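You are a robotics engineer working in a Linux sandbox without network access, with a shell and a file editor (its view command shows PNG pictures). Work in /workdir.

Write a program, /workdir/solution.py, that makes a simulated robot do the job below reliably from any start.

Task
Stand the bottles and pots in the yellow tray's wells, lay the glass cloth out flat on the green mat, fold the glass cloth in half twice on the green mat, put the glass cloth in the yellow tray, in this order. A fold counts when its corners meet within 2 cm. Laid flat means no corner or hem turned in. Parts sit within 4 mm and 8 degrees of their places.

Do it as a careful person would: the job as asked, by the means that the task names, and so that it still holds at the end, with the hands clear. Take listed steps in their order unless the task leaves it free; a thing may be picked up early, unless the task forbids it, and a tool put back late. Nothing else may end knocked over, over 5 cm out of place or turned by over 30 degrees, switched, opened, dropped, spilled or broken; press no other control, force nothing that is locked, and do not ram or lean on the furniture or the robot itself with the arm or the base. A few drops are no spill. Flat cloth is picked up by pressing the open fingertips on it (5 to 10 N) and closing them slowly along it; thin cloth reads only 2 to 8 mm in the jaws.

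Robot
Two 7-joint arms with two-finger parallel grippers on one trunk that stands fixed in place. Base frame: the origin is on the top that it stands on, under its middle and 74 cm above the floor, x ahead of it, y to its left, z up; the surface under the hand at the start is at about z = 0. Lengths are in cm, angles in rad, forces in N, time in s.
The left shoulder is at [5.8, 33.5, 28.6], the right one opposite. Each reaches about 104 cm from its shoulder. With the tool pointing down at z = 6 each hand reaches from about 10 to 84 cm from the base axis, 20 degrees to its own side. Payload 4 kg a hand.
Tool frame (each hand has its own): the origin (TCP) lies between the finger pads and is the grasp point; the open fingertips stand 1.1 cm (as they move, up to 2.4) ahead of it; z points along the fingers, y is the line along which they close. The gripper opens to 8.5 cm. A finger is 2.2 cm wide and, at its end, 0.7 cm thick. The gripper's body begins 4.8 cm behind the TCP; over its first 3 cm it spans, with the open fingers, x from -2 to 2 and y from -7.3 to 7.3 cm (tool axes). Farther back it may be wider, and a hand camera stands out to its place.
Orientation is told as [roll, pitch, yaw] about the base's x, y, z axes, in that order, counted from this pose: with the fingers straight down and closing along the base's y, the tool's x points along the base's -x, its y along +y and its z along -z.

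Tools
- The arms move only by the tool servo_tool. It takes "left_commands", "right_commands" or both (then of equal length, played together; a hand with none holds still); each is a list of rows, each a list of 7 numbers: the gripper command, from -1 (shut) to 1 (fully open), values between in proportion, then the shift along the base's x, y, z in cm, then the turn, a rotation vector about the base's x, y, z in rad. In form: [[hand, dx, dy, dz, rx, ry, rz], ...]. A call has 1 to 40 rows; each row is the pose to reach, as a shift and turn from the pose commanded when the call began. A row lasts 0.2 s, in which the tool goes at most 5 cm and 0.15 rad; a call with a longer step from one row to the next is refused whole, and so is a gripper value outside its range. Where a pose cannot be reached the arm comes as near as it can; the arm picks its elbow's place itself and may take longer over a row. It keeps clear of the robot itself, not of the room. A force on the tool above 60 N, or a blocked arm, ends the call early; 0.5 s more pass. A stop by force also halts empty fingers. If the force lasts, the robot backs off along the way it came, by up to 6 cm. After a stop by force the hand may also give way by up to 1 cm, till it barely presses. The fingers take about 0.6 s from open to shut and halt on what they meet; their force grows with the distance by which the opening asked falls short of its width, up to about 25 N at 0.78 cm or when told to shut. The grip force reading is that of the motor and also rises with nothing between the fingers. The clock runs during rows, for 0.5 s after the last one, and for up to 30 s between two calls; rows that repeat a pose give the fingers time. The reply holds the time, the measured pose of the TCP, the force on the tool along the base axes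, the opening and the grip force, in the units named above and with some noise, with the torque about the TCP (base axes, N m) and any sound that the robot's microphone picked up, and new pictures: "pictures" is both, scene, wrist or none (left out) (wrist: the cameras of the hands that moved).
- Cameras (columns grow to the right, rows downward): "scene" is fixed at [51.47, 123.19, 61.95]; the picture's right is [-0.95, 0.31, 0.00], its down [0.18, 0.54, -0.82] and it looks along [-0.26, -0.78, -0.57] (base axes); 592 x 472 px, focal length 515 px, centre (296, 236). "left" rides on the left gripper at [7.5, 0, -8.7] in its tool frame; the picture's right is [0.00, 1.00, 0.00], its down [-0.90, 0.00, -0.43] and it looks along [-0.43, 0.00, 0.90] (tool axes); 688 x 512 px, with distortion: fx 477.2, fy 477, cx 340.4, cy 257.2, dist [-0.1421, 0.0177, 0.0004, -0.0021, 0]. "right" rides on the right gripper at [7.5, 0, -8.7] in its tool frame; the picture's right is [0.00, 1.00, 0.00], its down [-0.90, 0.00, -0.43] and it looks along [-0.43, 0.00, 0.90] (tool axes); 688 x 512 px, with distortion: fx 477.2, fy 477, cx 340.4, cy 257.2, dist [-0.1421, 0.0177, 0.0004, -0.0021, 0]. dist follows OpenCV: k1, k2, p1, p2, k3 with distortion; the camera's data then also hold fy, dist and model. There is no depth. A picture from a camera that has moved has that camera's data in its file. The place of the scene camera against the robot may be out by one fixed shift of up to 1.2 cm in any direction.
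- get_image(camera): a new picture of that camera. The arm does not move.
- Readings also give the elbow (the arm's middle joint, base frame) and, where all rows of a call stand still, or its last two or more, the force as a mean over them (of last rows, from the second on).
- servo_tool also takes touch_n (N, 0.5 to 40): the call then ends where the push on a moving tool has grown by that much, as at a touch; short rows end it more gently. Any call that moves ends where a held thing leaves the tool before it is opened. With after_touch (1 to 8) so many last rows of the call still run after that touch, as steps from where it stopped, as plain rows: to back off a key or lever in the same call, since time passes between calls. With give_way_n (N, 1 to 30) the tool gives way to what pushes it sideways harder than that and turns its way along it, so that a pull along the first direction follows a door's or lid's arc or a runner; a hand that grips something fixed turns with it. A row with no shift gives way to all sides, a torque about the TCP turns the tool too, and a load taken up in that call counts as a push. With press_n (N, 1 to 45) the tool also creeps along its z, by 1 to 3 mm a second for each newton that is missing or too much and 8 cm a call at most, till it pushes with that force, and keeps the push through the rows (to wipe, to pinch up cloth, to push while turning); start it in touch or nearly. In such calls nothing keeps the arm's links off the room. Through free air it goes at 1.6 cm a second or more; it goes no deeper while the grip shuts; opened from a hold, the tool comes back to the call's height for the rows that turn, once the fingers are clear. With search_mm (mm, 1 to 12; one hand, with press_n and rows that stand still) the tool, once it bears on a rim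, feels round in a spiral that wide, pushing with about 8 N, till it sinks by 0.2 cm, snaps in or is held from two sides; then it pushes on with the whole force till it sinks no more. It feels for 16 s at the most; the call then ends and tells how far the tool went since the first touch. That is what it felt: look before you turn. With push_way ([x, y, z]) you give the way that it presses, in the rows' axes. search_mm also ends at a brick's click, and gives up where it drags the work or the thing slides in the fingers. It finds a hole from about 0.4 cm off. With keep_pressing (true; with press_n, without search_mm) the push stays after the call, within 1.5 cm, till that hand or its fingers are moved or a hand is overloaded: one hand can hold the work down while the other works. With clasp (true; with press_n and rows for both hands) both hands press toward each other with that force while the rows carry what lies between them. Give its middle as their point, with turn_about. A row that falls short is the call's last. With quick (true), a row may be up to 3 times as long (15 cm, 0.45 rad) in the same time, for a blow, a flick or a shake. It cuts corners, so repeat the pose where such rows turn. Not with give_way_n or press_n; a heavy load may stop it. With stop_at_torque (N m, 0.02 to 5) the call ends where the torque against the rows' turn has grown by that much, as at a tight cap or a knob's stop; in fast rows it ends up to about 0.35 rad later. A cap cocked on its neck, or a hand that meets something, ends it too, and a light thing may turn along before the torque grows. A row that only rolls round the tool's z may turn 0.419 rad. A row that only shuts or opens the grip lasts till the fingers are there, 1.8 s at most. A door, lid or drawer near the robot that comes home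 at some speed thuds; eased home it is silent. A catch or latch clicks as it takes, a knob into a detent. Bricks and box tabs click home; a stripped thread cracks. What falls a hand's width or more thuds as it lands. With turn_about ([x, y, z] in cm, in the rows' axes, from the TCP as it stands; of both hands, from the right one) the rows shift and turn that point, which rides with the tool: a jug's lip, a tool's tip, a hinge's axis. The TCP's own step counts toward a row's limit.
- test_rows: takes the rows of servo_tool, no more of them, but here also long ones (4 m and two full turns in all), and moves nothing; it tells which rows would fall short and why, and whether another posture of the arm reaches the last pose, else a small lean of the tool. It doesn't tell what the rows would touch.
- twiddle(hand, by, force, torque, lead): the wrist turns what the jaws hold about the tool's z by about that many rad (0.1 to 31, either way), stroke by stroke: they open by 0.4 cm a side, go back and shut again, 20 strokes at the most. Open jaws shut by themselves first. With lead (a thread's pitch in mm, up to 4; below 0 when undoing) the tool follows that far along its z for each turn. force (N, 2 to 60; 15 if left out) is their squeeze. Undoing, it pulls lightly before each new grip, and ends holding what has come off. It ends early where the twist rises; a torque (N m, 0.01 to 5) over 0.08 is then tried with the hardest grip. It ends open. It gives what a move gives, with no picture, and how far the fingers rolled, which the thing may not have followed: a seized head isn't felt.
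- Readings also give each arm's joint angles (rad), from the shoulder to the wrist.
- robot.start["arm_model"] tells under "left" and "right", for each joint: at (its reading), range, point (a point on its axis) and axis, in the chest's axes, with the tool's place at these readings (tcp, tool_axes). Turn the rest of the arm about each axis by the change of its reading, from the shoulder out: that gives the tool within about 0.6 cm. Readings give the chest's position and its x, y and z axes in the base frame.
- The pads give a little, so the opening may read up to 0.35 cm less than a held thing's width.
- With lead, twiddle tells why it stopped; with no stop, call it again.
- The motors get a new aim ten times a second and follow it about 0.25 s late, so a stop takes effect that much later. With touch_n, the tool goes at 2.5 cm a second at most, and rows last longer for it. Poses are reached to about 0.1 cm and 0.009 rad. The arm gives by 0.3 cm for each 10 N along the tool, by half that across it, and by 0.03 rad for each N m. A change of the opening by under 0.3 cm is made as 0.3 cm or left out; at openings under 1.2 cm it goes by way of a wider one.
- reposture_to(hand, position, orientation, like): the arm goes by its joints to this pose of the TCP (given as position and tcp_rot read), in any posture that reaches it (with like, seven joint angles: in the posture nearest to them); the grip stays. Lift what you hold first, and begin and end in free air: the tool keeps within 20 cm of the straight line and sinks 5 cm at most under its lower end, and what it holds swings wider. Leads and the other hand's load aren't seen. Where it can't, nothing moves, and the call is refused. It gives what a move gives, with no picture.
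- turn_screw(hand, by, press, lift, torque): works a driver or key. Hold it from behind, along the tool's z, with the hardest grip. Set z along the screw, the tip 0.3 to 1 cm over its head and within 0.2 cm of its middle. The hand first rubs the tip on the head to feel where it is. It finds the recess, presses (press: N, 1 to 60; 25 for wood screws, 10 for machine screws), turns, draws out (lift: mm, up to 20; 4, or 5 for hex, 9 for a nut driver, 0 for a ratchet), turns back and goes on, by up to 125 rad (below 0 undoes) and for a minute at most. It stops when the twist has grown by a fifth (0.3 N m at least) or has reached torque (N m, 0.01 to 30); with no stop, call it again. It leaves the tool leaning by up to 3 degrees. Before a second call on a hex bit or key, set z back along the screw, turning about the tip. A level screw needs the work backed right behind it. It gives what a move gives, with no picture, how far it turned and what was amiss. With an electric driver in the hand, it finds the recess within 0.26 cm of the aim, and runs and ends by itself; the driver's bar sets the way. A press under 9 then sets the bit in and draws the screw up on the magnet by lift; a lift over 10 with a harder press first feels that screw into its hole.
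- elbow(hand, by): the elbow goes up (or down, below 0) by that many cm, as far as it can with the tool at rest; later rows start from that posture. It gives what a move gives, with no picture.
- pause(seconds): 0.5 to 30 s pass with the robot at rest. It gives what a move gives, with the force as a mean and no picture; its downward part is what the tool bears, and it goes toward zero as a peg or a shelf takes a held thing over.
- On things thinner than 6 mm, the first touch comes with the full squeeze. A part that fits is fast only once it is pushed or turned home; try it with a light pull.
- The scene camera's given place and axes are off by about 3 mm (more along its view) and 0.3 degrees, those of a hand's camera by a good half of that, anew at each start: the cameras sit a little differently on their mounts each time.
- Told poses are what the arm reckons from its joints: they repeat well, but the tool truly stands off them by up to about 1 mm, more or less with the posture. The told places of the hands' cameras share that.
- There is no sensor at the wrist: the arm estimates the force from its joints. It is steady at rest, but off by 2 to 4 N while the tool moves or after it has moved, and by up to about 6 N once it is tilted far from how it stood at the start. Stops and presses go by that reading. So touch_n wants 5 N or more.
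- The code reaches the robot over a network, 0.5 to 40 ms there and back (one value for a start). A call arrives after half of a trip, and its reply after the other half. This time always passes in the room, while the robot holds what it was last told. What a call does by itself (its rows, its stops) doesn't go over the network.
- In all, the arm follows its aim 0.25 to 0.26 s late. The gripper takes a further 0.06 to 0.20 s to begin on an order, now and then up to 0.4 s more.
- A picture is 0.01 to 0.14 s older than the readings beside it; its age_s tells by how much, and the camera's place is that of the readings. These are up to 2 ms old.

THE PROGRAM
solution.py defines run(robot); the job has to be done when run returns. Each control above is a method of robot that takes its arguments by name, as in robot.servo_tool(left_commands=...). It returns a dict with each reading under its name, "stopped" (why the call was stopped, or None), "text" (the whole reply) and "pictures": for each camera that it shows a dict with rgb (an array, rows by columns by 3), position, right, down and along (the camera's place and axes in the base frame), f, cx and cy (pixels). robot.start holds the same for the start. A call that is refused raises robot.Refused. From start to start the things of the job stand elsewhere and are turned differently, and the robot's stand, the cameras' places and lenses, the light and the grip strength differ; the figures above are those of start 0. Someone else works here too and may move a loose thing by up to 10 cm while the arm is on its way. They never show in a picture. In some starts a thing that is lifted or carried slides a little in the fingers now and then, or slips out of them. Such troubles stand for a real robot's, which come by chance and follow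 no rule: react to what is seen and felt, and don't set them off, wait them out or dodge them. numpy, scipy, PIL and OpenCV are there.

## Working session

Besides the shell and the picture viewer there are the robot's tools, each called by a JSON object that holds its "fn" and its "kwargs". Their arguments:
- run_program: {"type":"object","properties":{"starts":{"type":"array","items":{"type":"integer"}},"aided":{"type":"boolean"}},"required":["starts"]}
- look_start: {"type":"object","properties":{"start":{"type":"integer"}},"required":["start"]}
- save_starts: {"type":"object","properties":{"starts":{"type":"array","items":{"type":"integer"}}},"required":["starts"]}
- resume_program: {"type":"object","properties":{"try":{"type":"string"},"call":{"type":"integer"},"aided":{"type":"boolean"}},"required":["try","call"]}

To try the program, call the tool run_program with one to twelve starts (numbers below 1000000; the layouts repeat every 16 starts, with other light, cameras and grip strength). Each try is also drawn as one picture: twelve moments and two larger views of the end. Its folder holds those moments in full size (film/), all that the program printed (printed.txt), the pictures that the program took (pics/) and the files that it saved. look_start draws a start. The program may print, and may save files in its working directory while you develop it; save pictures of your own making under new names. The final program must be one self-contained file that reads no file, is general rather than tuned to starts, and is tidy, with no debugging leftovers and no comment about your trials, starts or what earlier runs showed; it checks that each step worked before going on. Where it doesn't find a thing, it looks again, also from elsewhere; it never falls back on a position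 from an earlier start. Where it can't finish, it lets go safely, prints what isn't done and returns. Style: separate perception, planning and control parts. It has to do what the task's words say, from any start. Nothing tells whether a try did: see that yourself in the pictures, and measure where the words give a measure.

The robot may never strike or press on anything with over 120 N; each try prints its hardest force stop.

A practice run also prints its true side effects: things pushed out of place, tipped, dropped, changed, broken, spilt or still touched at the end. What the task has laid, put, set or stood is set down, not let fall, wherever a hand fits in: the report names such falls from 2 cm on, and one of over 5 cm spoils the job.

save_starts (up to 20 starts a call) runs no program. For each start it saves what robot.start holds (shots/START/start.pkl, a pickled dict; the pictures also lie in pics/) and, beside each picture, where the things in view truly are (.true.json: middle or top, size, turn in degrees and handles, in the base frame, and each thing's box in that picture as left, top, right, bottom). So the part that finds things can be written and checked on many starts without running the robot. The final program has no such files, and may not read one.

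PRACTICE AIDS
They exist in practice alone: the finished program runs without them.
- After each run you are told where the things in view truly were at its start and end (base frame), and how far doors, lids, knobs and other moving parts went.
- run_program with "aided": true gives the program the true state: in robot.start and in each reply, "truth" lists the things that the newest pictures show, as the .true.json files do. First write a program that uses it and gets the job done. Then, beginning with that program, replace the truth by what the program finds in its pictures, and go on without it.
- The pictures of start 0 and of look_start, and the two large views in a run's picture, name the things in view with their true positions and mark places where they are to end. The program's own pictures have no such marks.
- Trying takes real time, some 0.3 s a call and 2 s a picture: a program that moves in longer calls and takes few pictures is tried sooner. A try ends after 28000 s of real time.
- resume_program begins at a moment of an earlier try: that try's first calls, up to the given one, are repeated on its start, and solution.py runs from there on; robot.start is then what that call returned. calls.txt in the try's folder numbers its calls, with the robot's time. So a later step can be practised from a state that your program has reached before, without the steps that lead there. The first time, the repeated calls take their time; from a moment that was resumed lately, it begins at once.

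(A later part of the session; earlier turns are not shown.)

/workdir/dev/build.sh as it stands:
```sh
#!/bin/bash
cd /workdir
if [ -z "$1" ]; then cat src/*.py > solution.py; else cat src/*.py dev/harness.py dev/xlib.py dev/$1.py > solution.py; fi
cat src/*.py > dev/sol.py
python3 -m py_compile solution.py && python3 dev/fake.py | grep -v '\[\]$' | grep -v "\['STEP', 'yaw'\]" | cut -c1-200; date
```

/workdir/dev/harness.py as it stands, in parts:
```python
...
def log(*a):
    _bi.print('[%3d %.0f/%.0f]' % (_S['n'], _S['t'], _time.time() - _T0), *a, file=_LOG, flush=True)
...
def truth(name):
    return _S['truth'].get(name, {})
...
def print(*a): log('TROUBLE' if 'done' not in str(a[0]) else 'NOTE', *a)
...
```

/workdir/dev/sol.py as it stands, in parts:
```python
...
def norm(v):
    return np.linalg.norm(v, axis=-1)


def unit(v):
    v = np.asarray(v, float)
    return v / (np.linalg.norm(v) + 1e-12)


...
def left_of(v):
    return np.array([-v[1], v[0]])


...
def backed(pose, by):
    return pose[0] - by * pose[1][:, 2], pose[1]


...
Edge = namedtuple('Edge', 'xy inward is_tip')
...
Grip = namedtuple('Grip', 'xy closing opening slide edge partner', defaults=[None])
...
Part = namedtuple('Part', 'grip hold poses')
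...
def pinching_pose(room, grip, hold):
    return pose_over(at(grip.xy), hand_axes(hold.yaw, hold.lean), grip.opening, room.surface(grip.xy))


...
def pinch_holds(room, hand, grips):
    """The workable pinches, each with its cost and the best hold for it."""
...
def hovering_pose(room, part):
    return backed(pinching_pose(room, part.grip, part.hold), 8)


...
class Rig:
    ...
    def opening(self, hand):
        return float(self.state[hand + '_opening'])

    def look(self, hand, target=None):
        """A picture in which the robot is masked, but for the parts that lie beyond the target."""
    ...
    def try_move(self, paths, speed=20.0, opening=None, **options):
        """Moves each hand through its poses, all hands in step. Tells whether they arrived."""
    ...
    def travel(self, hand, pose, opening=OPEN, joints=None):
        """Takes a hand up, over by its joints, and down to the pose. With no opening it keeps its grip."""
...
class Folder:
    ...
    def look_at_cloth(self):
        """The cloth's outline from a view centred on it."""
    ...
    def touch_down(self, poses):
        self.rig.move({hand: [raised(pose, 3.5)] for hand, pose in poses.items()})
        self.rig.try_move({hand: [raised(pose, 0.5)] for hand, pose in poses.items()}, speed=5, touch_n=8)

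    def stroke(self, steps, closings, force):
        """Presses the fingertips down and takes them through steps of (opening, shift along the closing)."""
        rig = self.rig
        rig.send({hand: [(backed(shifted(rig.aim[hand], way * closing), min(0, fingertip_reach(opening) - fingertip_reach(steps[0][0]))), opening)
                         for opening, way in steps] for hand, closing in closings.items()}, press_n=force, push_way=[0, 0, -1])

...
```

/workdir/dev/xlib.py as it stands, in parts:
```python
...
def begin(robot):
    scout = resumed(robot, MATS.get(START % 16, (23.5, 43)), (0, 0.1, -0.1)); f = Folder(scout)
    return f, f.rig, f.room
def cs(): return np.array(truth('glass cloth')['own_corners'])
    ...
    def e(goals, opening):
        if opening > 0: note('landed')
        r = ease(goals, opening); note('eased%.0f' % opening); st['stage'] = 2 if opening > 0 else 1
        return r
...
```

```bash
cd /workdir; python3 dev/f1.py '054*' '053*' 2>&1 | cut -c1-260; python3 dev/f2.py '054*' | cut -c1-250; python3 dev/lg2.py '054*' | fold -w 250
```

```text
054_start2 v48 yaw est -0.023 sides -0.034 hems -0.018 c err [ 0.0 -0.1] T-B right [ 0.0 -0.4  0.5] left [-0.8 -0.5  1.4] 15.7x31.8 m0.4 R (-1.59, 0.00) L (-1.59, 0.00) [0.21, 0.21]
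054_start3 v56 yaw est 0.032 sides -0.002 hems 0.067 c err [-0.3 -0.3] T-B right [ 0.3 -0.2  0.0] left [-0.2 -0.7  0.9] 16.0x31.9 m0.3 R (-1.54, 0.00) L (-1.54, 0.00) [0.18, 0.18]
054_start5 v43 yaw est -0.043 sides -0.051 hems -0.038 c err [ 0.1 -0.1] T-B right [ 0.0 -0.6  0.0] left [ 0.0 -0.8  1.2] 15.9x31.9 m0.3 R (1.53, 0.00) L (-1.61, -0.25) [0.19, 0.19]
054_start6 v43 yaw est -0.035 sides -0.051 hems -0.034 c err [-0.2 -0.0] T-B right [-0.1 -0.5  0.4] left [-0.1 -0.4  0.5] 15.9x31.8 m0.4 R (-1.61, 0.00) L (-1.61, 0.00) [0.24, 0.24]
054_start7 v44 yaw est 0.060 sides 0.056 hems 0.072 c err [ 0.2 -0.1] T-B right [ 0.0 -0.4  0.2] left [-0.1 -0.4  0.0] 15.9x31.8 m0.3 R (-1.51, 0.00) L (-1.51, 0.00) [0.2, 0.28]
054_start8 v51 yaw est -0.031 sides -0.042 hems -0.022 c err [ 0.0 -0.1] T-B right [ 0.0 -0.8  0.0] left [ 0.9 -1.1  0.2] 16.0x32.1 m0.9 R (1.54, 0.00) L (-1.60, 0.00) [0.19, 0.19]
054_start9 v41 yaw est -0.007 sides -0.019 hems -0.006 c err [ 0.2  0.2] T-B right [-0.2 -0.3  0.1] left [ 0.2 -0.8  0.9] 15.9x31.6 m0.3 R (-1.58, 0.00) L (-1.58, 0.00) [0.2, 0.2]
054_start10 v39 yaw est 0.120 sides 0.112 hems 0.129 c err [-0.1 -0.0] T-B right [-0.1 -0.1  0.0] left [-0.2 -0.3  0.3] 15.9x32.0 m0.3 R (1.69, 0.00) L (-1.45, 0.00) [0.19, 0.26]
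054_start11 v48 yaw est -0.005 sides -0.037 hems 0.011 c err [ 0.1 -0.2] T-B right [-0.1 -0.9  0.0] left [-0.1 -1.1  0.4] 15.8x31.8 m0.4 R (-1.58, 0.00) L (-1.58, 0.00) [0.23, 0.23]
054_start2 v51 open side +1 yaw -0.05>0.01 Bmove [-0.2 -0.2] T-B [-0.3  0.0  0.9] before [-0.5  0.6] gap 1.6 15.8x16.0 m0.2 [[0.21, 0.21], [1.63, 1.67]]
054_start3 v61 open side +1 yaw -0.01>-0.04 Bmove [-0.1  0.3] T-B [ 1.3 -1.1  1.1] before [-1.7 -0.4] gap 4.2 15.9x16.4 m0.3 [[0.22, 0.18], [1.44, 1.66]]
054_start5 v48 open side +1 yaw -0.01>0.06 Bmove [-0.6  0.1] T-B [-0.3 -1.6  0.4] before [-0.6 -0.4] gap 2.1 15.8x16.3 m0.4 [[0.19, 0.26], [1.57, 1.44]]
054_start6 v48 open side -1 yaw 0.02>-0.02 Bmove [-0.4 -0.6] T-B [ 0.0  0.3  0.2] before [-0.5  0.1] gap 0.7 15.7x16.2 m0.5 [[0.28, 0.2], [1.6, 1.6]]
054_start7 v47 open side -1 yaw 0.03>0.08 Bmove [ 0.2  0.3] T-B [ 0.6  0.2  0.5] before [-0.8 -0.4] gap 1.1 16.1x16.4 m0.4 [[0.2, 0.24], [1.55, 1.64]]
054_start8 v56 open side +1 yaw -0.02>0.15 Bmove [-1.9 -2.9] T-B [ 1.2  0.6  1.5] before [-0.2 -0.2] gap 3.0 16.1x16.5 m0.7 [[0.19, 0.19], [1.55, 1.61]]
054_start9 v44 open side +1 yaw -0.04>-0.02 Bmove [-0.5  0.1] T-B [ 0.5  0.0  0.2] before [-0.4 -0.0] gap 0.9 16.0x16.1 m0.2 [[0.2, 0.2], [1.65, 1.59]]
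054_start10 v46 open side +1 yaw -0.02>0.01 Bmove [-0.1  0.1] T-B [ 0.1 -0.5  0.4] before [-0.7  0.0] gap 1.0 15.9x16.1 m0.2 [[0.19, 0.19], [1.66, 1.6]]
054_start11 v51 open side -1 yaw 0.05>0.05 Bmove [-0.4  0.2] T-B [ 0.6  0.4  0.4] before [-0.8 -0.1] gap 1.6 15.9x16.1 m0.4 [[0.21, 0.21], [1.56, 1.64]]
054_start0 T226 | v25 A265 pair(2/3) r-0.9>h0 p80/56 | v28 A439 pair(3/2) r3.7>h-1 p17/59 | v31 A915 hem(3/3) r2.2>M0 p35/21 | v35 A928 x2 hem(3/3) r4.6>h2 p24/21 <stopped in row 2 (left hand): the arm was block> <stopped in row 2 (left hand): the ar
m was block> <stopped in row 2 (left hand): the arm was block> !the hands were held up with the cloth | v39 A334 x1 single(1) r-1.6>h-1 p24 | v41 A439 hem(5/5) r6.4>h2 p45/53 | v44 A563 pair(3/3) r3.3>h1 p28/49 | v47 A672 pair(2/7) r2.3>h2 p63/63 | v
50 A650 pair(3/3) r3.5>h0 p77/21 | v53 A943 31.0x31.2 m2.4 b4/18/4/34 F0 x1 hem(3/3) r4.2>h2 p24/21 | v56 A966 hem(3/3) r5.3>M0 p21/21 | v59 A957 31.0x31.3 m1.9 b21/10/3/27 F0 iron(17,28) | v61 A959 31.0x31.5 m2.2 b3/11/2/32 F0 iron(38,27) | v63 A980
 31.3x31.4 m1.5 b2/6/3/21 F0 x1 hem(3/3) r6.9>h2 p21/21 <stopped in row 37 (left hand): the arm was bloc> <stopped in row 3 (left hand): the arm was block> <stopped in row 2 (left hand): the arm was block> !the hands were held up with the cloth | v67
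 A251 x1 pair(diag 4/2) r1.4>h2 p38/28 | v70 A416 pair(diag 3/3) r3.5>h0 p21/21 | v73 A392 pair(diag 3/4) r-0.7>h2 p17/73 | v76 A363 pair(diag 5/3) r2.3>h0 p45/21 | v79 A405 pair(1/2) r0.1>h2 p53/53 | v82 A356 pair(3/3) r3.6>h2 p53/24 | v85 A391 pair
(diag 3/3) r2.3>h0 p45/38 | v88 A437 pair(2/4) r1.1>h2 p24/28 not done:
054_start1 !the resin bottle did not find its well !the pigment pot is no longer where it stoo T300 | v34 A249 pair(4/3) r1.3>h0 p20/23 | v37 A445 pair(3/3) r4.5>h1 p27/23 | v40 A708 pair(3/2) r-0.0>h0 p31/35 | v43 A571 pair(4/2) r4.0>h0 p62/23 | v46
 A610 pair(2/2) r4.1>h1 p31/35 | v49 A632 pair(3/2) r1.3>h0 p105/27 | v52 A743 pair(3/4) r2.8>h1 p23/27 | v55 A794 pair(3/2) r3.0>h0 p16/20 | v58 A820 hem(3/2) r4.6>M0 p23/23 | v61 A822 x2 pair(3/4) r3.8>h2 p23/20 | v64 A846 hem(4/3) r5.2>M0 p20/20 |
 v67 A947 31.3x30.6 m1.5 b14/14/4/21 F0 iron(17,23) | v69 A961 31.4x31.1 m1.5 b-1/16/3/21 F0 iron(38,22) | v71 A907 31.7x31.3 m1.0 b-1/9/1/14 F0 hem(3/2) r4.6>M0 p20/20 | v74 A979 31.4x31.6 m1.3 b19/18/3/5 F0 iron(17,24) | v76 A988 31.5x31.6 m1.6 b-2
/19/3/6 F0 iron(39,24) <slip> | v78 A980 31.4x31.4 m1.6 b-1/23/2/6 F0 hem(3/3) r6.8>M0 p20/20 | v81 A972 31.3x31.6 m2.3 b3/17/2/31 F0 iron(40,24) | v83 A919 31.7x31.5 m1.2 b0/11/0/16 F0 hem(3/3) r4.3>M0 p23/20 | v86 A991 31.5x31.7 m1.4 b-0/18/2/8 F0 
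iron(40,25) | v88 A1004 31.0x31.9 m1.3 b1/18/-1/8 F0 iron(43,21) | v90 A983 30.4x31.7 m1.1 b-0/14/2/8 hem(3/3) r6.9>M0 p23/20 not done:
054_start2 T233 | v25 A325 pair(3/7) r0.4>h0 !the cloth is no longer where it lay | v27 A319 single(1) r-2.8>h-1 p65 | v29 A549 pair(2/3) r4.6>h2 p25/21 | v32 A780 hem(3/3) r6.1>M0 p21/15 | v36 A820 hem(3/2) r6.1>M0 p15/29 | v40 A886 31.2x28.7 m2.5 b
4/28/8/1 x1 hem(3/3) r6.7>M0 p21/25 | v43 A990 31.4x31.6 m0.7 b9/0/6/5 F0 iron(16,27) | v45 A996 31.4x31.8 m0.7 b8/-0/6/5 F0 crease r0.0>M0 p21/21 | v48 A498 15.7x31.8 m0.4 b4/1/6/3 F1 g1.7 slide | v50 A451 31.7x15.7 m0.4 b2/1/1/6 F1 g1.7 edge[0.21,0
.21] | v51 A251 15.8x16.0 m0.2 b2/2/1/4 F2 g1.6 slide | v54 A205 15.8x16.0 m0.3 b2/1/1/4 F2 g1.6 edge[0.8] | v56 A245 15.8x15.6 m0.2 b2/1/3/2 F2 g1.6 done
054_start3 T206 | v25 A290 pair(3/1) r0.8>h0 p33/18 | v28 A682 pair(4/3) r0.4>h-1 REF !the right arm found no way | v29 A644 pair(3/4) r4.6>h2 p11/22 p22 | v32 A969 pair(4/4) r3.2>h-1 p18/18 | v35 A943 31.1x30.5 m1.6 b23/0/14/1 F0 hem(3/2) r2.8>M0 p1
8/18 | v39 A964 31.2x31.4 m1.8 b25/2/9/13 F0 iron(15,28) | v41 A982 31.6x31.6 m0.9 b12/3/7/6 F0 iron(13,28) <stopped in row 13 (right hand): the force on th> <None right hand out of reach, approached as far> | v43 A968 31.6x31.4 m0.6 b8/3/9/6 F0 x2 h
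em(3/3) r6.8>h2 p0/18 p7 LOST7/18 !the cloth is not in the fingers | v46 A974 31.5x31.4 m0.7 b10/1/5/6 F0 x3 hem(3/2) r3.5>M0 p18/22 | v49 A981 31.5x31.5 m1.9 b12/2/4/24 F0 iron(17,26) | v51 A990 31.5x31.5 m0.8 b10/0/4/8 F0 iron(16,48) | v53 A997 31.
6x31.6 m0.8 b10/-1/6/1 F0 crease r0.0>M0 p18/18 | v56 A509 16.0x31.9 m0.3 b5/0/3/4 F1 g1.2 slide | v58 A462 31.7x16.0 m0.2 b4/1/1/3 F1 g1.8 slide | v60 A459 31.7x15.9 m0.2 b4/2/1/3 F1 g2.0 edge[0.22,0.18] | v61 A261 15.9x16.4 m0.3 b4/3/4/5 F2 g4.2 sl
ide | v64 A216 15.8x16.5 m0.4 b3/2/2/5 F2 g4.2 edge[0.85] <None left hand out of reach, approached as far > | v66 A245 16.0x15.4 m0.5 b2/2/2/7 F2 g4.1 !the hands find no way to slide the cloth | v68 A245 15.9x15.5 m0.6 b2/2/3/7 F2 g4.1 !the hands fin
d no way to slide the cloth | v70 A244 15.9x15.4 m0.5 b3/1/2/6 F2 g4.1 !the hands find no way to slide the cloth | v72 A245 15.9x15.4 m0.5 b2/2/3/6 F2 g4.1 !the hands find no way to slide the cloth | v74 A244 15.9x15.4 m0.5 b2/1/2/7 F2 g4.1 !the hand
s find no way to slide the cloth not done:
054_start4 T239 | v25 A409 single(3) r-1.6>h-1 p24 | v27 A433 pair(5/1) r3.3>h2 p36/28 | v30 A656 pair(1/3) r2.8>h-1 p56/32 | v33 A711 23.7x30.1 m1.4 b4/15/7/17 pair(3/6) r4.9>h1 p44/28 | v36 A736 23.6x31.6 m1.4 b10/20/3/14 pair(5/6) r4.0>h2 p28/20 |
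 v39 A716 23.1x31.5 m1.6 b6/21/9/17 pair(4/3) r2.6>h0 p24/16 | v42 A968 31.3x31.4 m2.5 b9/0/2/37 hem(3/3) r4.6>M0 p64/20 | v45 A990 31.6x31.8 m2.3 b33/4/12/1 F0 iron(18,29) | v48 A984 31.4x31.7 m2.1 b30/3/12/1 F0 x1 hem(3/3) r6.6>h2 p16/20 <stopped i
n row 37 (left hand): the arm was bloc> <stopped in row 2 (left hand): the arm was block> <stopped in row 2 (left hand): the arm was block> !the hands were held up with the cloth | v52 A328 x1 pair(diag 6/2) r3.4>h1 p0/56 p0 LOST0/56 !the cloth is no
t in the fingers | v55 A344 pair(diag 3/3) r1.2>h2 p20/0 p4 LOST20/4 !the cloth is not in the fingers | v58 A371 12.9x31.3 m1.2 b6/6/12/34 hem(3/3) r5.9>h2 p20/52 | v61 A533 pair(3/3) r2.9>h2 p20/64 | v64 A550 pair(diag 3/2) r1.7>h0 p80/28 | v67 A552
 pair(diag 3/3) r3.4>h-1 p68/68 | v70 A557 pair(3/4) r2.6>h-1 p20/68 | v73 A606 pair(diag 11/5) r2.1>h0 p28/20 | v76 A583 pair(10/1) r3.7>h0 p76/20 | v79 A567 pair(diag 3/1) r3.7>h2 p20/20 | v82 A844 hem(2/2) r2.9>M0 p20/20 | v85 A861 27.4x31.5 m1.5 
b16/2/17/-4 x1 hem(3/2) r3.8>h2 p16/20 <stopped in row 38 (left hand): the arm was bloc> <stopped in row 2 (left hand): the arm was block> <stopped in row 2 (left hand): the arm was block> !the hands were held up with the cloth | v89 A350 x2 pair(3/4
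) r0.2>h2 p20/24 not done:
054_start5 T196 | v24 A279 pair(3/3) r1.6>h0 p70/38 <stopped in row 6 (left hand): the arm was block> | v27 A572 x1 hem(3/3) r6.3>h1 p19/16 | v30 A932 31.1x30.4 m1.7 b6/-6/9/2 hem(2/3) r6.8>M0 p19/19 | v33 A883 31.4x28.2 m2.4 b9/15/12/-0 x1 hem(3/3) 
r4.4>M0 p19/19 | v36 A967 31.1x31.4 m1.4 b17/3/8/-3 F0 iron(16,23) | v38 A980 31.4x31.5 m0.8 b3/4/10/-1 F0 iron(37,44) | v40 A984 31.5x31.5 m0.3 b4/3/2/-1 F0 crease r0.0>M0 p19/19 | v43 A507 15.9x31.9 m0.3 b4/4/2/2 F1 g1.4 slide | v45 A461 31.7x15.9 
m0.3 b2/1/3/2 F1 g1.4 slide | v47 A457 31.7x15.9 m0.3 b2/1/3/2 F1 g1.4 edge[0.19,0.26] | v48 A258 15.8x16.3 m0.4 b3/4/6/3 F2 g2.1 slide !the cloth is no longer where it lay | v51 A258 15.8x16.4 m0.5 b2/3/7/3 F2 g2.1 slide !the cloth is no longer wher
e it lay | v54 A258 15.8x16.4 m0.5 b2/3/7/4 F2 g2.1 slide !the cloth is no longer where it lay | v57 A258 15.8x16.4 m0.5 b2/3/7/3 F2 g2.1 slide !the cloth is no longer where it lay | v60 A258 15.8x16.4 m0.5 b2/3/7/3 F2 g2.1 slide !the cloth is no lon
ger where it lay | v63 A258 15.8x16.4 m0.5 b2/3/7/3 F2 g2.1 slide !the cloth is no longer where it lay | v66 A257 15.8x16.4 m0.5 b2/3/7/4 F2 g2.1 slide !the cloth is no longer where it lay | v69 A258 15.8x16.4 m0.5 b2/3/7/3 F2 g2.1 slide !the cloth i
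s no longer where it lay | v72 A257 15.8x16.4 m0.4 b2/3/7/3 F2 g2.1 slide !the cloth is no longer where it lay | v75 A258 15.8x16.4 m0.5 b2/3/7/3 F2 g2.1 slide !the cloth is no longer where it lay | v78 A258 15.8x16.4 m0.5 b2/3/7/3 F2 g2.1 slide !the
 cloth is no longer where it lay | v81 A257 15.8x16.4 m0.5 b2/3/7/3 F2 g2.1 slide !the cloth is no longer where it lay not done:
054_start6 T200 | v24 A331 pair(3/9) r-1.3>h0 p0/24 p20 | v27 A557 pair(3/3) r5.3>h-1 p20/40 | v30 A716 pair(3/3) r3.9>h2 p20/20 | v33 A943 hem(3/3) r6.9>M0 p20/24 <slip> | v36 A979 31.2x31.6 m1.2 b15/0/10/-1 F0 iron(16,28) | v38 A988 31.4x31.6 m0.6 
b5/1/8/-0 F0 iron(39,49) | v40 A993 31.4x31.6 m0.4 b5/0/2/-0 F0 crease r0.0>M0 p24/24 | v43 A503 15.9x31.8 m0.4 b6/2/2/4 F1 g0.7 slide | v45 A455 31.7x15.8 m0.4 b1/1/4/6 F1 g1.3 slide | v47 A454 31.7x15.8 m0.4 b1/1/3/6 F1 g1.3 edge[0.28,0.2] | v48 A2
54 15.7x16.2 m0.5 b2/2/3/7 F2 g0.7 slide | v51 A209 15.8x16.2 m0.5 b2/3/6/6 F2 g0.8 edge[0.6] | v53 A244 15.9x15.3 m0.3 b4/3/4/4 F2 g1.0 done
054_start7 T205 | v24 A261 pair(diag 2/2) r1.8>h2 p41/20 | v27 A608 pair(3/7) r3.0>h0 p32/52 | v30 A720 hem(3/3) r6.6>M0 p20/36 | v33 A983 31.1x31.6 m0.9 b11/2/7/0 F0 iron(16,27) | v36 A978 31.4x31.5 m0.6 b6/2/8/0 F0 x2 hem(3/3) r5.6>M0 p20/20 | v39 
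A986 31.2x31.6 m0.8 b3/2/6/12 F0 iron(16,49) | v41 A999 31.5x31.7 m0.4 b4/2/6/2 F0 crease r0.0>M0 p20/28 | v44 A506 15.9x31.8 m0.3 b4/3/4/1 F1 g0.5 slide | v46 A451 31.7x15.8 m0.3 b3/1/2/5 F1 g0.5 edge[0.2,0.24] | v47 A262 16.1x16.4 m0.4 b7/5/3/5 F2 
g1.1 slide | v50 A216 15.8x16.4 m0.4 b6/4/2/3 F2 g1.3 edge[0.6] | v52 A248 16.0x15.6 m0.3 b4/4/4/4 F2 g1.0 done
054_start8 !the gel coat pot is no longer where it sto T219 | v27 A254 pair(diag 3/2) r1.1>h2 p3/25 p15 | v30 A324 pair(7/3) r-0.8>h0 p25/31 | v33 A535 pair(9/2) r0.7>h1 p31/19 | v36 A739 pair(1/3) r4.9>h2 p19/25 | v39 A944 30.8x31.2 m2.0 b7/16/28/-1
 F0 hem(3/3) r6.8>M0 p15/25 | v42 A987 31.4x31.6 m0.9 b11/8/13/2 F0 iron(17,22) | v44 A993 31.5x31.7 m0.9 b3/6/12/4 F0 iron(40,44) | v46 A996 31.6x31.5 m0.6 b4/9/4/4 F0 iron(40,22) | v48 A996 31.6x31.6 m0.4 b4/-1/6/4 F0 crease r0.0>M0 p19/19 | v51 A5
11 16.0x32.1 m0.9 b6/3/8/12 F1 g1.4 slide | v53 A459 31.7x15.9 m0.8 b11/2/2/9 F1 g1.4 slide | v55 A457 31.7x15.9 m0.8 b11/1/3/9 F1 g1.5 edge[0.19,0.19] | v56 A264 16.1x16.5 m0.7 b10/4/5/10 F2 g3.0 slide !the cloth is no longer where it lay | v59 A264
 16.1x16.5 m0.7 b10/4/6/10 F2 g3.0 slide !the cloth is no longer where it lay | v62 A264 16.1x16.5 m0.7 b10/4/6/10 F2 g3.0 slide !the cloth is no longer where it lay | v65 A264 16.1x16.5 m0.7 b10/4/6/10 F2 g3.0 slide !the cloth is no longer where it 
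lay | v68 A264 16.1x16.5 m0.7 b10/4/6/9 F2 g3.0 slide !the cloth is no longer where it lay | v71 A264 16.1x16.5 m0.8 b10/3/6/10 F2 g3.0 slide !the cloth is no longer where it lay | v74 A264 16.1x16.5 m0.7 b10/4/6/9 F2 g3.0 slide !the cloth is no long
er where it lay | v77 A264 16.1x16.5 m0.8 b10/4/6/9 F2 g3.0 slide !the cloth is no longer where it lay | v80 A264 16.1x16.5 m0.7 b10/4/6/10 F2 g3.0 slide !the cloth is no longer where it lay | v83 A264 16.1x16.5 m0.7 b10/4/6/9 F2 g3.0 slide !the clot
h is no longer where it lay not done:
054_start9 !the gel coat pot is no longer where it sto T222 | v27 A222 pair(3/3) r-1.4>h0 p41/20 | v30 A383 pair(5/3) r0.8>h-1 p64/20 | v33 A742 hem(3/3) r6.8>M0 p20/20 | v36 A976 31.2x31.4 m1.8 b22/0/5/1 F0 iron(17,27) <slip> | v38 A982 31.3x31.4 m0
.4 b2/2/4/3 F0 crease r0.0>M0 p20/20 | v41 A503 15.9x31.6 m0.3 b4/2/3/3 F1 g1.2 slide <slip> | v43 A452 31.7x15.8 m0.3 b2/1/1/4 F1 g1.3 edge[0.2,0.2] | v44 A256 16.0x16.1 m0.2 b2/3/3/4 F2 g0.9 slide | v47 A206 15.8x16.1 m0.2 b2/2/2/4 F2 g1.1 edge[0.9
9] | v49 A241 15.7x15.4 m0.3 b4/1/3/4 F2 g1.0 done
054_start10 T204 | v24 A235 pair(2/3) r2.4>h1 p83/26 | v27 A272 pair(3/3) r2.8>h2 p32/19 | v30 A580 hem(3/3) r6.0>M0 p19/19 | v34 A954 30.9x31.3 m1.9 b7/2/7/26 F0 iron(13,48) | v36 A980 31.4x31.6 m0.5 b7/4/5/0 F0 crease r0.0>M0 p19/26 | v39 A507 15.9
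x32.0 m0.3 b2/3/4/2 F1 g0.5 slide | v41 A458 31.7x15.8 m0.2 b2/4/0/4 F1 g0.5 slide | v43 A445 31.7x15.8 m0.2 b4/2/2/2 F1 g0.6 slide | v45 A450 31.7x15.8 m0.2 b3/1/3/3 F1 g0.7 edge[0.19,0.19] | v46 A255 15.9x16.1 m0.2 b3/4/2/2 F2 g1.0 slide !the cloth
 is no longer where it lay | v49 A255 15.9x16.1 m0.2 b3/3/2/2 F2 g1.0 slide !the cloth is no longer where it lay | v52 A255 15.9x16.1 m0.2 b3/3/2/2 F2 g1.0 slide !the cloth is no longer where it lay | v55 A255 15.9x16.1 m0.2 b3/3/2/2 F2 g1.0 slide !t
he cloth is no longer where it lay | v58 A255 15.9x16.1 m0.2 b3/3/2/2 F2 g1.0 slide !the cloth is no longer where it lay | v61 A255 15.9x16.1 m0.2 b3/3/2/2 F2 g1.0 slide !the cloth is no longer where it lay | v64 A255 15.9x16.1 m0.2 b3/3/2/2 F2 g1.0 
slide !the cloth is no longer where it lay | v67 A255 15.9x16.1 m0.2 b3/3/2/2 F2 g1.0 slide !the cloth is no longer where it lay | v70 A255 15.9x16.1 m0.2 b3/3/2/2 F2 g1.0 slide !the cloth is no longer where it lay | v73 A255 15.9x16.1 m0.2 b3/3/2/2 
F2 g1.0 slide !the cloth is no longer where it lay | v76 A255 15.9x16.1 m0.2 b3/3/2/2 F2 g1.0 slide !the cloth is no longer where it lay | v79 A255 15.9x16.1 m0.2 b3/3/2/2 F2 g1.0 slide !the cloth is no longer where it lay | v82 A255 15.9x16.1 m0.2 b
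3/3/2/2 F2 g1.0 slide !the cloth is no longer where it lay not done:
054_start11 !the gel coat pot is no longer where it sto T248 | v30 A322 single(23) r-1.7>h-1 !the cloth is no longer where it lay | v32 A246 pair(3/2) r0.2>h2 <stopped in row 3 (left hand): the force on the > p21/47 | v35 A573 single(3) r-1.4>h1 p21 
| v37 A407 pair(3/4) r3.4>h2 p21/31 | v40 A803 hem(3/3) r6.6>M0 p21/23 | v43 A983 31.2x31.7 m1.3 b15/0/9/-0 F0 iron(17,26) | v45 A987 31.2x31.7 m0.8 b10/0/7/-0 F0 crease r0.0>M0 p23/23 | v48 A504 15.8x31.8 m0.4 b6/2/2/1 F1 g1.2 slide | v50 A454 31.7x
15.8 m0.3 b3/1/2/5 F1 g2.2 edge[0.21,0.21] | v51 A255 15.9x16.1 m0.4 b3/4/1/6 F2 g1.6 slide | v54 A209 15.8x16.1 m0.4 b3/3/2/5 F2 g1.6 edge[0.47] | v56 A250 15.9x15.8 m0.3 b5/4/4/3 F2 g1.3 done
```

```bash
cd /workdir; python3 dev/cz.py '054*' | cut -c1-150 | grep -v 'x1[56]\.' ; cat dev/e12.py dev/e7.py dev/ev_sp.py
```

```text
054_start0 
   v53 open0.94 c0 b 0.4 d0.5 z0.5  c3 b 1.8 d2.4 z1.3  c2 b 0.4 d0.5 z0.4  c1 b 3.5 d4.9 z0.4 hem
   v56 open0.96 c0 b 0.5 d0.6 z0.6  c3 b-0.7 d1.5 z1.0  c2 b 1.9 d3.4 z0.1  c1 b 1.6 d1.5 z0.1 hem
   v59 open0.96 c0 b 2.1 d3.8 z0.4  c3 b 1.0 d1.2 z1.3  c2 b 0.3 d0.1 z0.4  c1 b 2.7 d4.8 z0.6 iron(17,28)
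   v61 open0.96 c0 b 0.3 d0.3 z0.4  c3 b 1.1 d1.3 z1.3  c2 b 0.2 d0.2 z0.4  c1 b 3.2 d5.2 z0.5 iron(38,27)
   v63 open0.98 c0 b 0.2 d0.3 z0.1  c3 b 0.6 d0.7 z1.5  c2 b 0.3 d0.1 z0.4  c1 b 2.1 d3.2 z0.4 hem pair pair pair pair pair pair pair pair
054_start1 
   v67 open0.93 c0 b 1.4 d1.8 z0.4  c3 b 1.4 d1.8 z0.8  c2 b 0.4 d0.4 z0.8  c1 b 2.1 d2.0 z0.4 iron(17,23)
   v69 open0.96 c0 b-0.1 d0.5 z1.0  c3 b 1.6 d2.0 z0.9  c2 b 0.3 d0.5 z0.8  c1 b 2.1 d2.0 z0.4 iron(38,22) hem
   v74 open0.98 c0 b 1.9 d3.6 z0.4  c3 b 1.8 d1.8 z1.0  c2 b 0.3 d0.6 z0.8  c1 b 0.5 d0.3 z0.4 iron(17,24)
   v76 open0.97 c0 b-0.2 d0.2 z0.4  c3 b 1.9 d2.0 z0.9  c2 b 0.3 d0.7 z0.8  c1 b 0.6 d0.4 z0.4 iron(39,24)
   v78 open0.98 c0 b-0.1 d0.2 z0.1  c3 b 2.3 d2.2 z0.3  c2 b 0.1 d0.5 z0.5  c1 b 0.6 d0.4 z0.4 hem
   v81 open0.97 c0 b 0.3 d0.5 z0.4  c3 b 1.7 d1.8 z1.0  c2 b 0.2 d0.6 z0.8  c1 b 3.1 d2.6 z0.4 iron(40,24) hem
   v86 open0.99 c0 b-0.0 d0.2 z0.4  c3 b 1.8 d1.9 z1.1  c2 b 0.2 d0.7 z0.8  c1 b 0.8 d0.5 z0.4 iron(40,25)
   v88 open0.99 c0 b 0.1 d0.4 z0.4  c3 b 1.8 d1.7 z0.1  c2 b-0.1 d1.0 z0.5  c1 b 0.8 d0.7 z0.4 iron(43,21)
   v90 open0.99 c0 b-0.0 d0.6 z0.4  c3 b 1.4 d1.6 z0.1  c2 b 0.2 d1.2 z0.4  c1 b 0.8 d1.2 z0.4 hem
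054_start2 
   v43 open0.99 c3 b 0.9 d0.8 z0.4  c2 b 0.0 d0.2 z0.4  c1 b 0.6 d0.5 z1.3  c0 b 0.5 d0.2 z1.0 iron(16,27)
   v45 open0.99 c3 b 0.8 d0.7 z0.4  c2 b-0.0 d0.2 z0.4  c1 b 0.6 d0.4 z1.4  c0 b 0.5 d0.2 z1.0 crease
   v48 15.7x31.8 10:1.7 32:0.6 z[0.4 1.8 1.2 0.7] slide
054_start3 
   v32 open0.96 c3 b 2.2 d3.9 z1.7  c0 b-0.9 d0.5 z0.1  c1 b 0.6 d0.5 z0.8  c2 b 0.6 d0.7 z0.1 pair
   v35 open0.94 c3 b 2.3 d3.9 z1.7  c0 b 0.0 d0.5 z0.1  c1 b 1.4 d1.5 z0.8  c2 b 0.1 d0.6 z0.1 hem
   v39 open0.96 c3 b 2.5 d4.3 z1.9  c0 b 0.2 d0.2 z0.4  c1 b 0.9 d1.0 z1.3  c2 b 1.3 d1.3 z0.4 iron(15,28)
   v41 open0.99 c3 b 1.2 d2.3 z2.6  c0 b 0.3 d0.2 z0.2  c1 b 0.7 d0.6 z1.3  c2 b 0.6 d0.2 z0.4 iron(13,28)
   v43 open0.99 c3 b 0.8 d2.0 z2.6  c0 b 0.3 d0.2 z0.1  c1 b 0.9 d0.6 z1.3  c2 b 0.6 d0.2 z0.4 hem
   v46 open0.99 c3 b 1.0 d2.1 z2.6  c0 b 0.1 d0.5 z0.1  c1 b 0.5 d0.3 z1.1  c2 b 0.6 d0.3 z0.4 hem
   v49 open0.98 c3 b 1.2 d2.1 z2.4  c0 b 0.2 d0.2 z0.4  c1 b 0.4 d0.2 z1.1  c2 b 2.4 d2.3 z0.4 iron(17,26)
   v51 open0.99 c3 b 0.9 d1.8 z2.5  c0 b 0.0 d0.4 z0.4  c1 b 0.3 d0.1 z1.1  c2 b 0.8 d0.7 z0.4 iron(16,48)
   v53 open0.99 c3 b 1.1 d2.0 z2.5  c0 b-0.1 d0.5 z0.4  c1 b 0.6 d0.2 z1.1  c2 b 0.1 d0.3 z0.4 crease
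   v56 16.0x31.9 21:1.2 30:0.4 z[0.4 1.3 0.4 0.4] slide
054_start4 
   v42 open0.97 c0 b 0.9 d0.6 z0.6  c3 b 0.0 d0.2 z0.2  c2 b 0.2 d0.1 z0.4  c1 b 3.7 d3.7 z0.1 hem
   v45 open0.97 c3 b 3.3 d4.0 z0.4  c2 b 0.4 d0.2 z0.1  c1 b 1.2 d0.8 z0.3  c0 b 0.1 d0.5 z0.6 iron(18,29)
   v48 open0.99 c3 b 3.0 d3.9 z0.4  c2 b 0.3 d0.3 z0.1  c1 b 1.2 d0.8 z0.4  c0 b 0.1 d0.3 z0.6 hem pair pair
   v58 12.9x31.3 10:3.0 z[0.1 0.1 0.1 0.1] hem pair pair pair pair pair pair pair hem hem pair
054_start5 
   v30 open0.93 c3 b 0.6 d0.8 z0.2  c2 b-0.6 d1.5 z0.1  c1 b 0.9 d2.5 z2.1  c0 b 0.2 d1.2 z1.5 hem hem
   v36 open0.97 c3 b 1.7 d1.5 z0.4  c2 b 0.3 d0.3 z0.4  c1 b 0.8 d1.1 z2.0  c0 b-0.3 d0.5 z0.6 iron(16,23)
   v38 open0.98 c3 b 0.3 d0.2 z0.5  c2 b 0.4 d0.2 z0.4  c1 b 1.0 d0.9 z2.0  c0 b-0.1 d0.4 z0.6 iron(37,44)
   v40 open0.99 c3 b 0.4 d0.2 z0.5  c2 b 0.3 d0.1 z0.4  c1 b 0.2 d0.1 z1.5  c0 b-0.1 d0.3 z0.6 crease
   v43 15.9x31.9 10:1.4 32:0.6 z[0.4 1.6 0.4 0.4] slide
054_start6 
   v33 open0.95 c3 b 0.5 d0.4 z0.1  c0 b 0.4 d0.8 z0.6  c1 b 4.2 d4.4 z0.1  c2 b 0.1 d0.4 z0.4 hem
   v36 open0.99 c3 b 1.5 d1.3 z0.5  c0 b 0.0 d0.3 z0.7  c1 b 1.0 d0.9 z0.6  c2 b-0.1 d0.3 z0.4 iron(16,28)
   v38 open1.0 c3 b 0.5 d0.6 z0.8  c0 b 0.1 d0.4 z0.7  c1 b 0.8 d0.6 z0.6  c2 b-0.0 d0.3 z0.4 iron(39,49)
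   v40 open1.0 c3 b 0.5 d0.4 z0.8  c0 b 0.0 d0.4 z0.6  c1 b 0.2 d0.4 z0.6  c2 b-0.0 d0.3 z0.4 crease
   v43 15.9x31.8 21:0.6 30:0.6 z[0.8 0.9 0.4 0.4] slide
054_start7 
   v33 open0.99 c1 b 1.1 d1.4 z0.6  c0 b 0.2 d0.1 z0.4  c3 b 0.7 d0.8 z0.4  c2 b 0.0 d0.8 z0.4 iron(16,27)
   v36 open0.99 c1 b 0.6 d0.8 z0.4  c0 b 0.2 d0.2 z0.1  c3 b 0.8 d0.7 z0.4  c2 b 0.1 d0.6 z0.4 hem
   v39 open0.98 c1 b 0.3 d0.6 z0.5  c0 b 0.2 d0.1 z0.4  c3 b 0.7 d0.8 z0.4  c2 b 1.2 d0.7 z0.4 iron(16,49)
   v41 open0.99 c1 b 0.4 d0.4 z0.5  c0 b 0.2 d0.1 z0.4  c3 b 0.6 d0.4 z0.4  c2 b 0.2 d0.5 z0.4 crease
   v44 15.9x31.8 10:0.4 32:0.4 z[0.6 0.4 0.8 0.8] slide
054_start8 
   v39 open0.94 c3 b 0.7 d0.9 z0.3  c2 b 1.6 d3.4 z0.1  c1 b 2.8 d2.8 z0.1  c0 b-0.1 d0.5 z1.7 hem
   v42 open0.99 c3 b 1.1 d0.8 z0.5  c2 b 0.8 d0.6 z0.4  c1 b 1.3 d1.1 z0.6  c0 b 0.2 d0.6 z0.4 iron(17,22)
   v44 open1.0 c3 b 0.3 d0.1 z0.5  c2 b 0.6 d0.5 z0.4  c1 b 1.2 d0.9 z0.6  c0 b 0.4 d0.4 z0.4 iron(40,44)
   v46 open1.0 c3 b 0.4 d0.0 z0.5  c2 b 0.9 d0.7 z0.4  c1 b 0.4 d0.4 z0.5  c0 b 0.3 d0.3 z0.4 iron(40,22)
   v48 open0.98 c3 b 0.4 d0.1 z0.5  c2 b-0.1 d0.3 z0.3  c1 b 0.6 d0.4 z0.6  c0 b 0.3 d0.4 z0.4 crease
   v51 16.0x32.1 10:1.4 32:0.8 z[0.4 0.6 0.4 0.4] slide
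054_start9 
   v36 open0.97 c0 b 2.2 d3.5 z0.4  c1 b 0.0 d0.3 z0.4  c2 b 0.5 d0.6 z1.2  c3 b 0.1 d0.2 z0.4 iron(17,27)
   v38 open0.98 c0 b 0.2 d0.1 z0.3  c1 b 0.2 d0.5 z0.4  c2 b 0.4 d0.4 z1.2  c3 b 0.3 d0.2 z0.4 crease
   v41 15.9x31.6 10:0.4 32:1.2 z[0.4 0.5 1.4 0.5] slide
054_start10 
   v34 open0.96 c1 b 0.7 d0.7 z0.4  c2 b 0.2 d0.1 z0.0  c3 b 0.7 d0.8 z0.4  c0 b 2.6 d3.0 z0.4 iron(13,48)
   v36 open0.99 c1 b 0.7 d0.5 z0.4  c2 b 0.4 d0.1 z0.1  c3 b 0.5 d0.2 z0.4  c0 b 0.0 d0.2 z0.4 crease
   v39 15.9x32.0 21:0.1 30:0.5 z[0.4 0.4 0.4 0.7] slide
054_start11 
   v43 open0.96 c1 b 1.5 d1.4 z0.4  c0 b 0.0 d0.2 z0.4  c3 b 0.9 d0.7 z0.7  c2 b-0.0 d0.6 z0.4 iron(17,26)
   v45 open1.0 c1 b 1.0 d0.9 z0.4  c0 b 0.0 d0.3 z0.4  c3 b 0.7 d0.5 z0.7  c2 b-0.0 d0.6 z0.4 crease
   v48 15.8x31.8 10:0.9 32:1.2 z[0.4 0.4 0.4 0.8] slide
from e7 import *
for mat in MATS:
    r=mk(mat); print(mat)
    for dy,yaw in ((-4,0.03),(0,-0.1)):
        sh=rect((r.bench_edge-12.5,max(37,mat[1]+dy)),yaw,(15.8,31.7)).as_rectangle(r.bench_edge); t=time.time(); p=plan_slide(r,sh,edge_place(r,sh))
        print('  slide',p and {h:(q.grip.closing,q.hold,len(q.poses)) for h,q in p.items()},'%.1fs'%(time.time()-t))
    out=[]
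    for dy,yaw in product((-2,0,2),(-0.06,0.06)):
        sh=rect((r.bench_edge+2.7-15.85,0.4*mat[1]+17.8+dy),yaw,(31.7,15.8)).as_rectangle(1000); t=time.time(); p=plan_second_fold(r,sh)
        out.append('%s %.1fs'%(p and ['%.2f'%np.arcsin(-q.carry[0][1][2,2]) for q in p.values()],time.time()-t))
    print('  f2',out)
    sh=rect((r.bench_edge-20.2,mat[1]-8),0.1,(16,16)).as_rectangle(r.bench_edge); t=time.time(); p=plan_slide(r,sh,edge_place(r,sh))
    print('  slide',p and {h:(q.grip.closing,q.hold,len(q.poses)) for h,q in p.items()},'%.1fs'%(time.time()-t))
    out=[]
    for dy,yaw,ty in product((-3,3),(-0.06,0.06),(-0.1,0.1)):
        r.tray.yaw=ty
        sh=rect((r.bench_edge+2.7-8,mat[1]-8+dy),yaw,(16,16)).as_rectangle(1000); t=time.time(); p=plan_stow(r,sh)
        out.append('%s %.1fs'%(p and ['%.2f'%np.arcsin(-q.carry[-1][1][2,2]) for q in p.values()],time.time()-t))
    print('  stow',out)
from fe import *
MATS=[(23.5,43),(23.5,38),(23.5,33),(18.5,38)]
def mk(mat):
    r=room_for(0,mat)
    r.board_votes[[i for i, p in enumerate(BOARD_PLACES) if abs(p.origin[0] + 26.1) < .3 and p.origin[1] == 2 and p.yaw == 0][0]] = 1
    for k in CONTAINERS: r.standing[k]=r.well_foot(k)
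    return r
def rect(centre,yaw,size=(31.2,31.2)):
    c=Frame(np.array(centre,float),yaw).to_base(np.array(size)/2*[(-1,-1),(1,-1),(1,1),(-1,1)])
    b=np.vstack([np.linspace(c[i],c[(i+1)%4],200,endpoint=False) for i in range(4)])
    return Cloth(b,np.ones(len(b),bool))
def show(name,plan,t):
    if not plan: print('  ',name,'NONE %.1fs'%(time.time()-t)); return
    print('  ',name,plan[1].origin,'%.2f'%plan[1].yaw,{h[0]:'%s c%.2f lean%.2f end%s'%(p.grip.xy,heading(p.grip.closing),p.hold.lean,p.poses[-1][1][:2,2]) for h,p in plan[0].items()},'%.1fs'%(time.time()-t))
if __name__=='__main__':
  for mat in MATS:
    r=mk(mat); print(mat)
    r.cloth=c=rect((30,mat[1]-35),0.3); t=time.time(); p=plan_spreading(r,hem_pickups(c)); show('hem',p,t)
    r.cloth=c=rect(p[1].to_base((15.6,0)),0.05); t=time.time(); p2=plan_spreading(r,hem_pickups(c)); show('again',p2,t)
    t=time.time(); p=plan_first_fold(r,c.as_rectangle(r.bench_edge)); show('f1',p,t)
    if not p: continue
    r.cloth=c=rect(p[1].to_base((6.6,0)),0.03,(15.8,31.4)); t=time.time(); p=plan_second_fold(r,c.as_rectangle(r.bench_edge),-direction(p[1].yaw)); show('f2',p,t)
    if not p: continue
    r.cloth=c=rect(p[1].to_base((6,0)),0.03,(15.8,15.9)); t=time.time(); p=plan_stow(r,c.as_rectangle(r.bench_edge),-direction(p[1].yaw)); show('stow',p,t)
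from e7 import *
import sol,sys,collections
from pairs import err,S
keys=[k for k in S if k[0].startswith(sys.argv[1])][int(sys.argv[2])::int(sys.argv[3])]
_pl=sol.plan_lay; calls=[]
def pl(room,pickup,goals):
    r=_pl(room,pickup,goals); calls.append((pickup,goals,r)); return r
sol.plan_lay=pl
for k in keys:
    e=S[k]; r=mk(e['mat'][0]); r.bench_edge=e['edge']; r.cloth=c=Cloth(*e['border']); calls.clear(); t=time.time(); p=plan_spreading(r,[])
    def d(pk,g): 
        pl_=places_of(pk); return '%s%s(%.1f %s h%.1f)'%(pk.name,'M' if len(g)==6 else '',pk.rating,' '.join('%.0f,%.0f'%tuple(x) for x in pl_),pk.source.yaw)
    out='%s/%s:%d m%.0f A%.0f '%(k[0][:3],k[0].split('start')[1],k[1],e['mat'][0][1],c.area)+' '.join('x'+d(pk,g) for pk,g,_ in calls[:-1][:3])
    if p:
        pl_=places_of(p[0]); out+=' => '+d(*calls[-1][:2])+' ->%.0f'%(p[1][1].yaw/np.pi*2)
        if len(pl_)==2: out+=' e%.0f'%err(dict(a=pl_[0],b=pl_[1]),e['C'],e['eye'])[0]
    print(out,'n%d %.0fs'%(len(calls),time.time()-t),flush=True)
```

```bash
cd /workdir; cat > dev/df.py <<'E'
"""df.py: per run, history of each own corner: pinches near it, and its state when the cloth is near flat"""
import sys,glob,re,ast,numpy as np
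def nums(s): return [float(x) for x in re.findall(r'-?\d+\.?\d*(?:e-?\d+)?',s)]
rows={}
for run in sorted(glob.glob('/workdir/runs/0*'),key=lambda r:(int(r.split('start')[1]),r)):
    try: L=open(run+'/log.txt').readlines()
    except: continue
    H=[[] for _ in range(4)]; C=None; flat=0; steps=0
    for l in L:
        b=l.split('] ',1)[-1].strip()
        if b.startswith('look_at_cloth') and '->' in b:
            t=re.search(r"\((\d[\d.]*), (\[\[.*\]\])\)",b)
            if not t: continue
            C=np.array(ast.literal_eval(t.group(2))); op=float(t.group(1))
            if C.shape!=(4,3): C=None; continue
            if op>=0.93:
                flat+=1
                for i in range(4):
                    d=31.2*2**.5-np.linalg.norm(C[i,:2]-C[(i+2)%4,:2])
                    a,c,o=C[(i+1)%4,:2],C[(i-1)%4,:2],C[(i+2)%4,:2]
                    m=(a+c)/2; e=(c-a)/np.linalg.norm(c-a); v=C[i,:2]-m; ins=22.06-abs(e[0]*v[1]-e[1]*v[0])
                    s='[%.0f,%.0f]'%(10*ins,10*C[i,2])
                    if not H[i] or H[i][-1][0]!='[' : H[i].append(s)
                    else: H[i][-1]=s
        elif b.startswith('PICKUP') and b.split()[2]=='True' and C is not None and b.split()[1]!='crease':
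            xy=np.array([nums(x) for x in re.findall(r'array\(\[([^\]]*)\]',b)]); steps+=1
            if xy.ndim!=2: continue
            for i in range(4):
                d=np.linalg.norm(xy-C[i,:2],axis=-1).min()
                H[i].append('%.0f'%d if d<5 else '.')
    if flat and steps>1: print(run.split('/')[-1].ljust(12),' || '.join(''.join(H[i]) for i in (1,3)))
E
python3 dev/df.py | cut -c1-200
```

```text
027_start0   ..1[45,6]1[86,8].[59,7].[2,4].3 || ...[13,14].[17,14]3[25,9]3[10,14]..
054_start0   .23[75,4].1...3[51,4].[24,1]3[34,4].254.23.2 || 3..[21,13]3.532.[20,13]3[7,10].[5,15]34.3.....
026_start1   ..[15,18]344...4. || 33[24,4].5.....3
027_start1   ..33[1,4]34[46,1].[30,1].[-0,4]. || 44..[7,-18]..[-1,4]4[7,4]5[-2,4].
039_start1   ....[21,4]3[1,4]...3. || 44.4[14,1].[-2,4].3...
054_start1   .........44[11,4]3[5,4]3[14,10]3[5,4]3 || 332222322..[23,1].[20,3].[18,1].[17,1].
026_start2   4.3.4[11,3].[13,7]. || .3.3.[17,1]4[4,6].
027_start2   4..[25,16].[14,16].[15,16].[19,16]. || .33[5,1]3[5,4]3[5,4]3[5,5]3
039_start2   .4..[3,14]........ || ..33[5,6]...4....
054_start2   .4....[3,14] || ..2323[4,4]
039_start3   ..53........[4,11].[2,8]. || 1..3.3.33.33[21,8]3[19,7].
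054_start3   344[7,8]4[15,8].[5,13]3[1,11].[1,11] || 1..[37,17].[34,17]2[20,26].[22,26]2[21,25]
054_start4   ..3..4[35,1].[7,4]3.433344..2.24 || ....5.[0,2]3[40,4].2...2...1.2..
054_start5   ..[28,21]..[1,15] || 33[4,2]33[1,5]
027_start6   5.....34[1,5].3 || .....3..[1,6].4
054_start6   533[41,1].[-2,6] || ...[5,1]3[4,8]
039_start7   4.3[14,7].[4,10]3[20,2].[-4,10]...33 || 24.[10,15]3[16,10].[11,14]3[10,12].....
054_start7   233[3,4]3[2,5] || 2..[4,4].[0,4]
026_start8   ..3[7,6]...[-1,13]... || 33.[7,1]333[20,6]...
027_start8   .....[9,11]4[5,9]. || 44.44[74,1].[6,20].
039_start8   ...342[63,6].[46,4].[7,4].... || 353...[9,22]2[-5,12]4[1,15]....
054_start8   2..3[21,1].[4,6] || 33..[16,3]3[-1,5]
039_start9   ..335[3,4]..2...1 || 33...[6,15]......3
054_start9   4..[-1,4] || 3.3[-1,4]
026_start10  ..[2,1].[-1,1].[1,-9].[-2,1].44.. || 33[1,5]3[-1,5]3[6,4]3[6,4]3....
054_start10  4.3[5,4] || 33.[2,4]
054_start11  .4..3[9,4] || .3.4.[4,7]
027_start15  1...44.44[41,2].[18,18].[26,25] || .........[7,4]4[1,6]4[9,4]
```

```bash
cd /workdir; cat >> dev/xlib.py <<'E'
def ideal(i):
    c = cs()[:, :2]; a, b, o = c[(i + 1) % 4], c[(i - 1) % 4], c[(i + 2) % 4]
    m = (a + b) / 2; n = left_of(unit(b - a)); n = n * np.sign(n @ (m - o))
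    return m + 22.06 * n, -n
def inset(f, tag, i, hand='left'):
    f.rig.look(hand); tip, inward = ideal(i); c = cs()[i]
    log('SNAP', 'v%d' % _S['k'], tag, 'op %.2f' % f.rig.opening(hand), 'inset %.2f aside %.2f z %.2f top %.2f' % ((c[:2] - tip) @ inward, (c[:2] - tip) @ left_of(inward), c[2], truth('glass cloth')['top_z']), tip)
def bend(f, i, outer, inner, travel, hand='left', first=0.3, force=6, beyond=0.0):
    """the inner finger stays at inner; the outer one goes from beside it out to outer, in by travel and out again"""
    rig = f.rig; tip, inward = ideal(i)
    grip = Grip(tip + (inner - first / 2) * inward, inward, first, 0.0, Edge(tip, inward, True))
    _, grip, hold = min(pinch_holds(f.room, hand, [grip]), key=lambda o: o[0]); part = Part(grip, hold, [])
    rig.travel(hand, hovering_pose(f.room, part), first); f.touch_down({hand: pinching_pose(f.room, grip, hold)})
    def leg(a, b, n0=0):
        o = np.r_[[a] * n0, np.linspace(a, b, 2 + int(abs(a - b) / 0.45)), b, b]
        f.stroke([(x, (a - x) / 2) for x in o], {hand: inward}, force)
    wide = inner - outer
    leg(first, wide, 2); inset(f, 'opened', i, hand)
    leg(wide, max(0.0, wide - travel)); inset(f, 'closed', i, hand)
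    leg(max(0.0, wide - travel), wide + beyond)
    rig.try_move({hand: [backed(rig.aim[hand], 7)]}, speed=8); inset(f, 'BEND o%.1f i%.1f t%.1f' % (outer, inner, travel), i, hand)
E
cat > dev/x26.py <<'E'
def run(robot):
    try:
        f, rig, room = begin(robot); f.expected = np.array([29., 36.])
        f.look_at_cloth(); inset(f, 'start', 1)
        bend(f, 1, 0.6, 4.3, 1.2)
        bend(f, 1, 0.6, 4.3, 3.7)
        f.look_at_cloth()
        bend(f, 1, 1.8, 6.2, 4.4, first=1.3)
        bend(f, 1, 0.3, 2.9, 2.6)
        f.look_at_cloth()
        bend(f, 1, 1.8, 6.2, 3.0, first=1.3)
        bend(f, 1, 1.8, 6.2, 4.4, first=1.3)
        f.look_at_cloth()
    except Exception: log(_tb.format_exc())
E
dev/build.sh x26
```

```text
unused: ['aimed', 'both', 'do_cloth', 'drag', 'filmed', 'fold2_watch', 'level_axes', 'pinch_corner', 'press_corner', 'rel', 'scene', 'shake', 'side_camera', 'slerp', 'swivel', 'tips_at', 'variant', 'w
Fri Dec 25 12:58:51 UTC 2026
```

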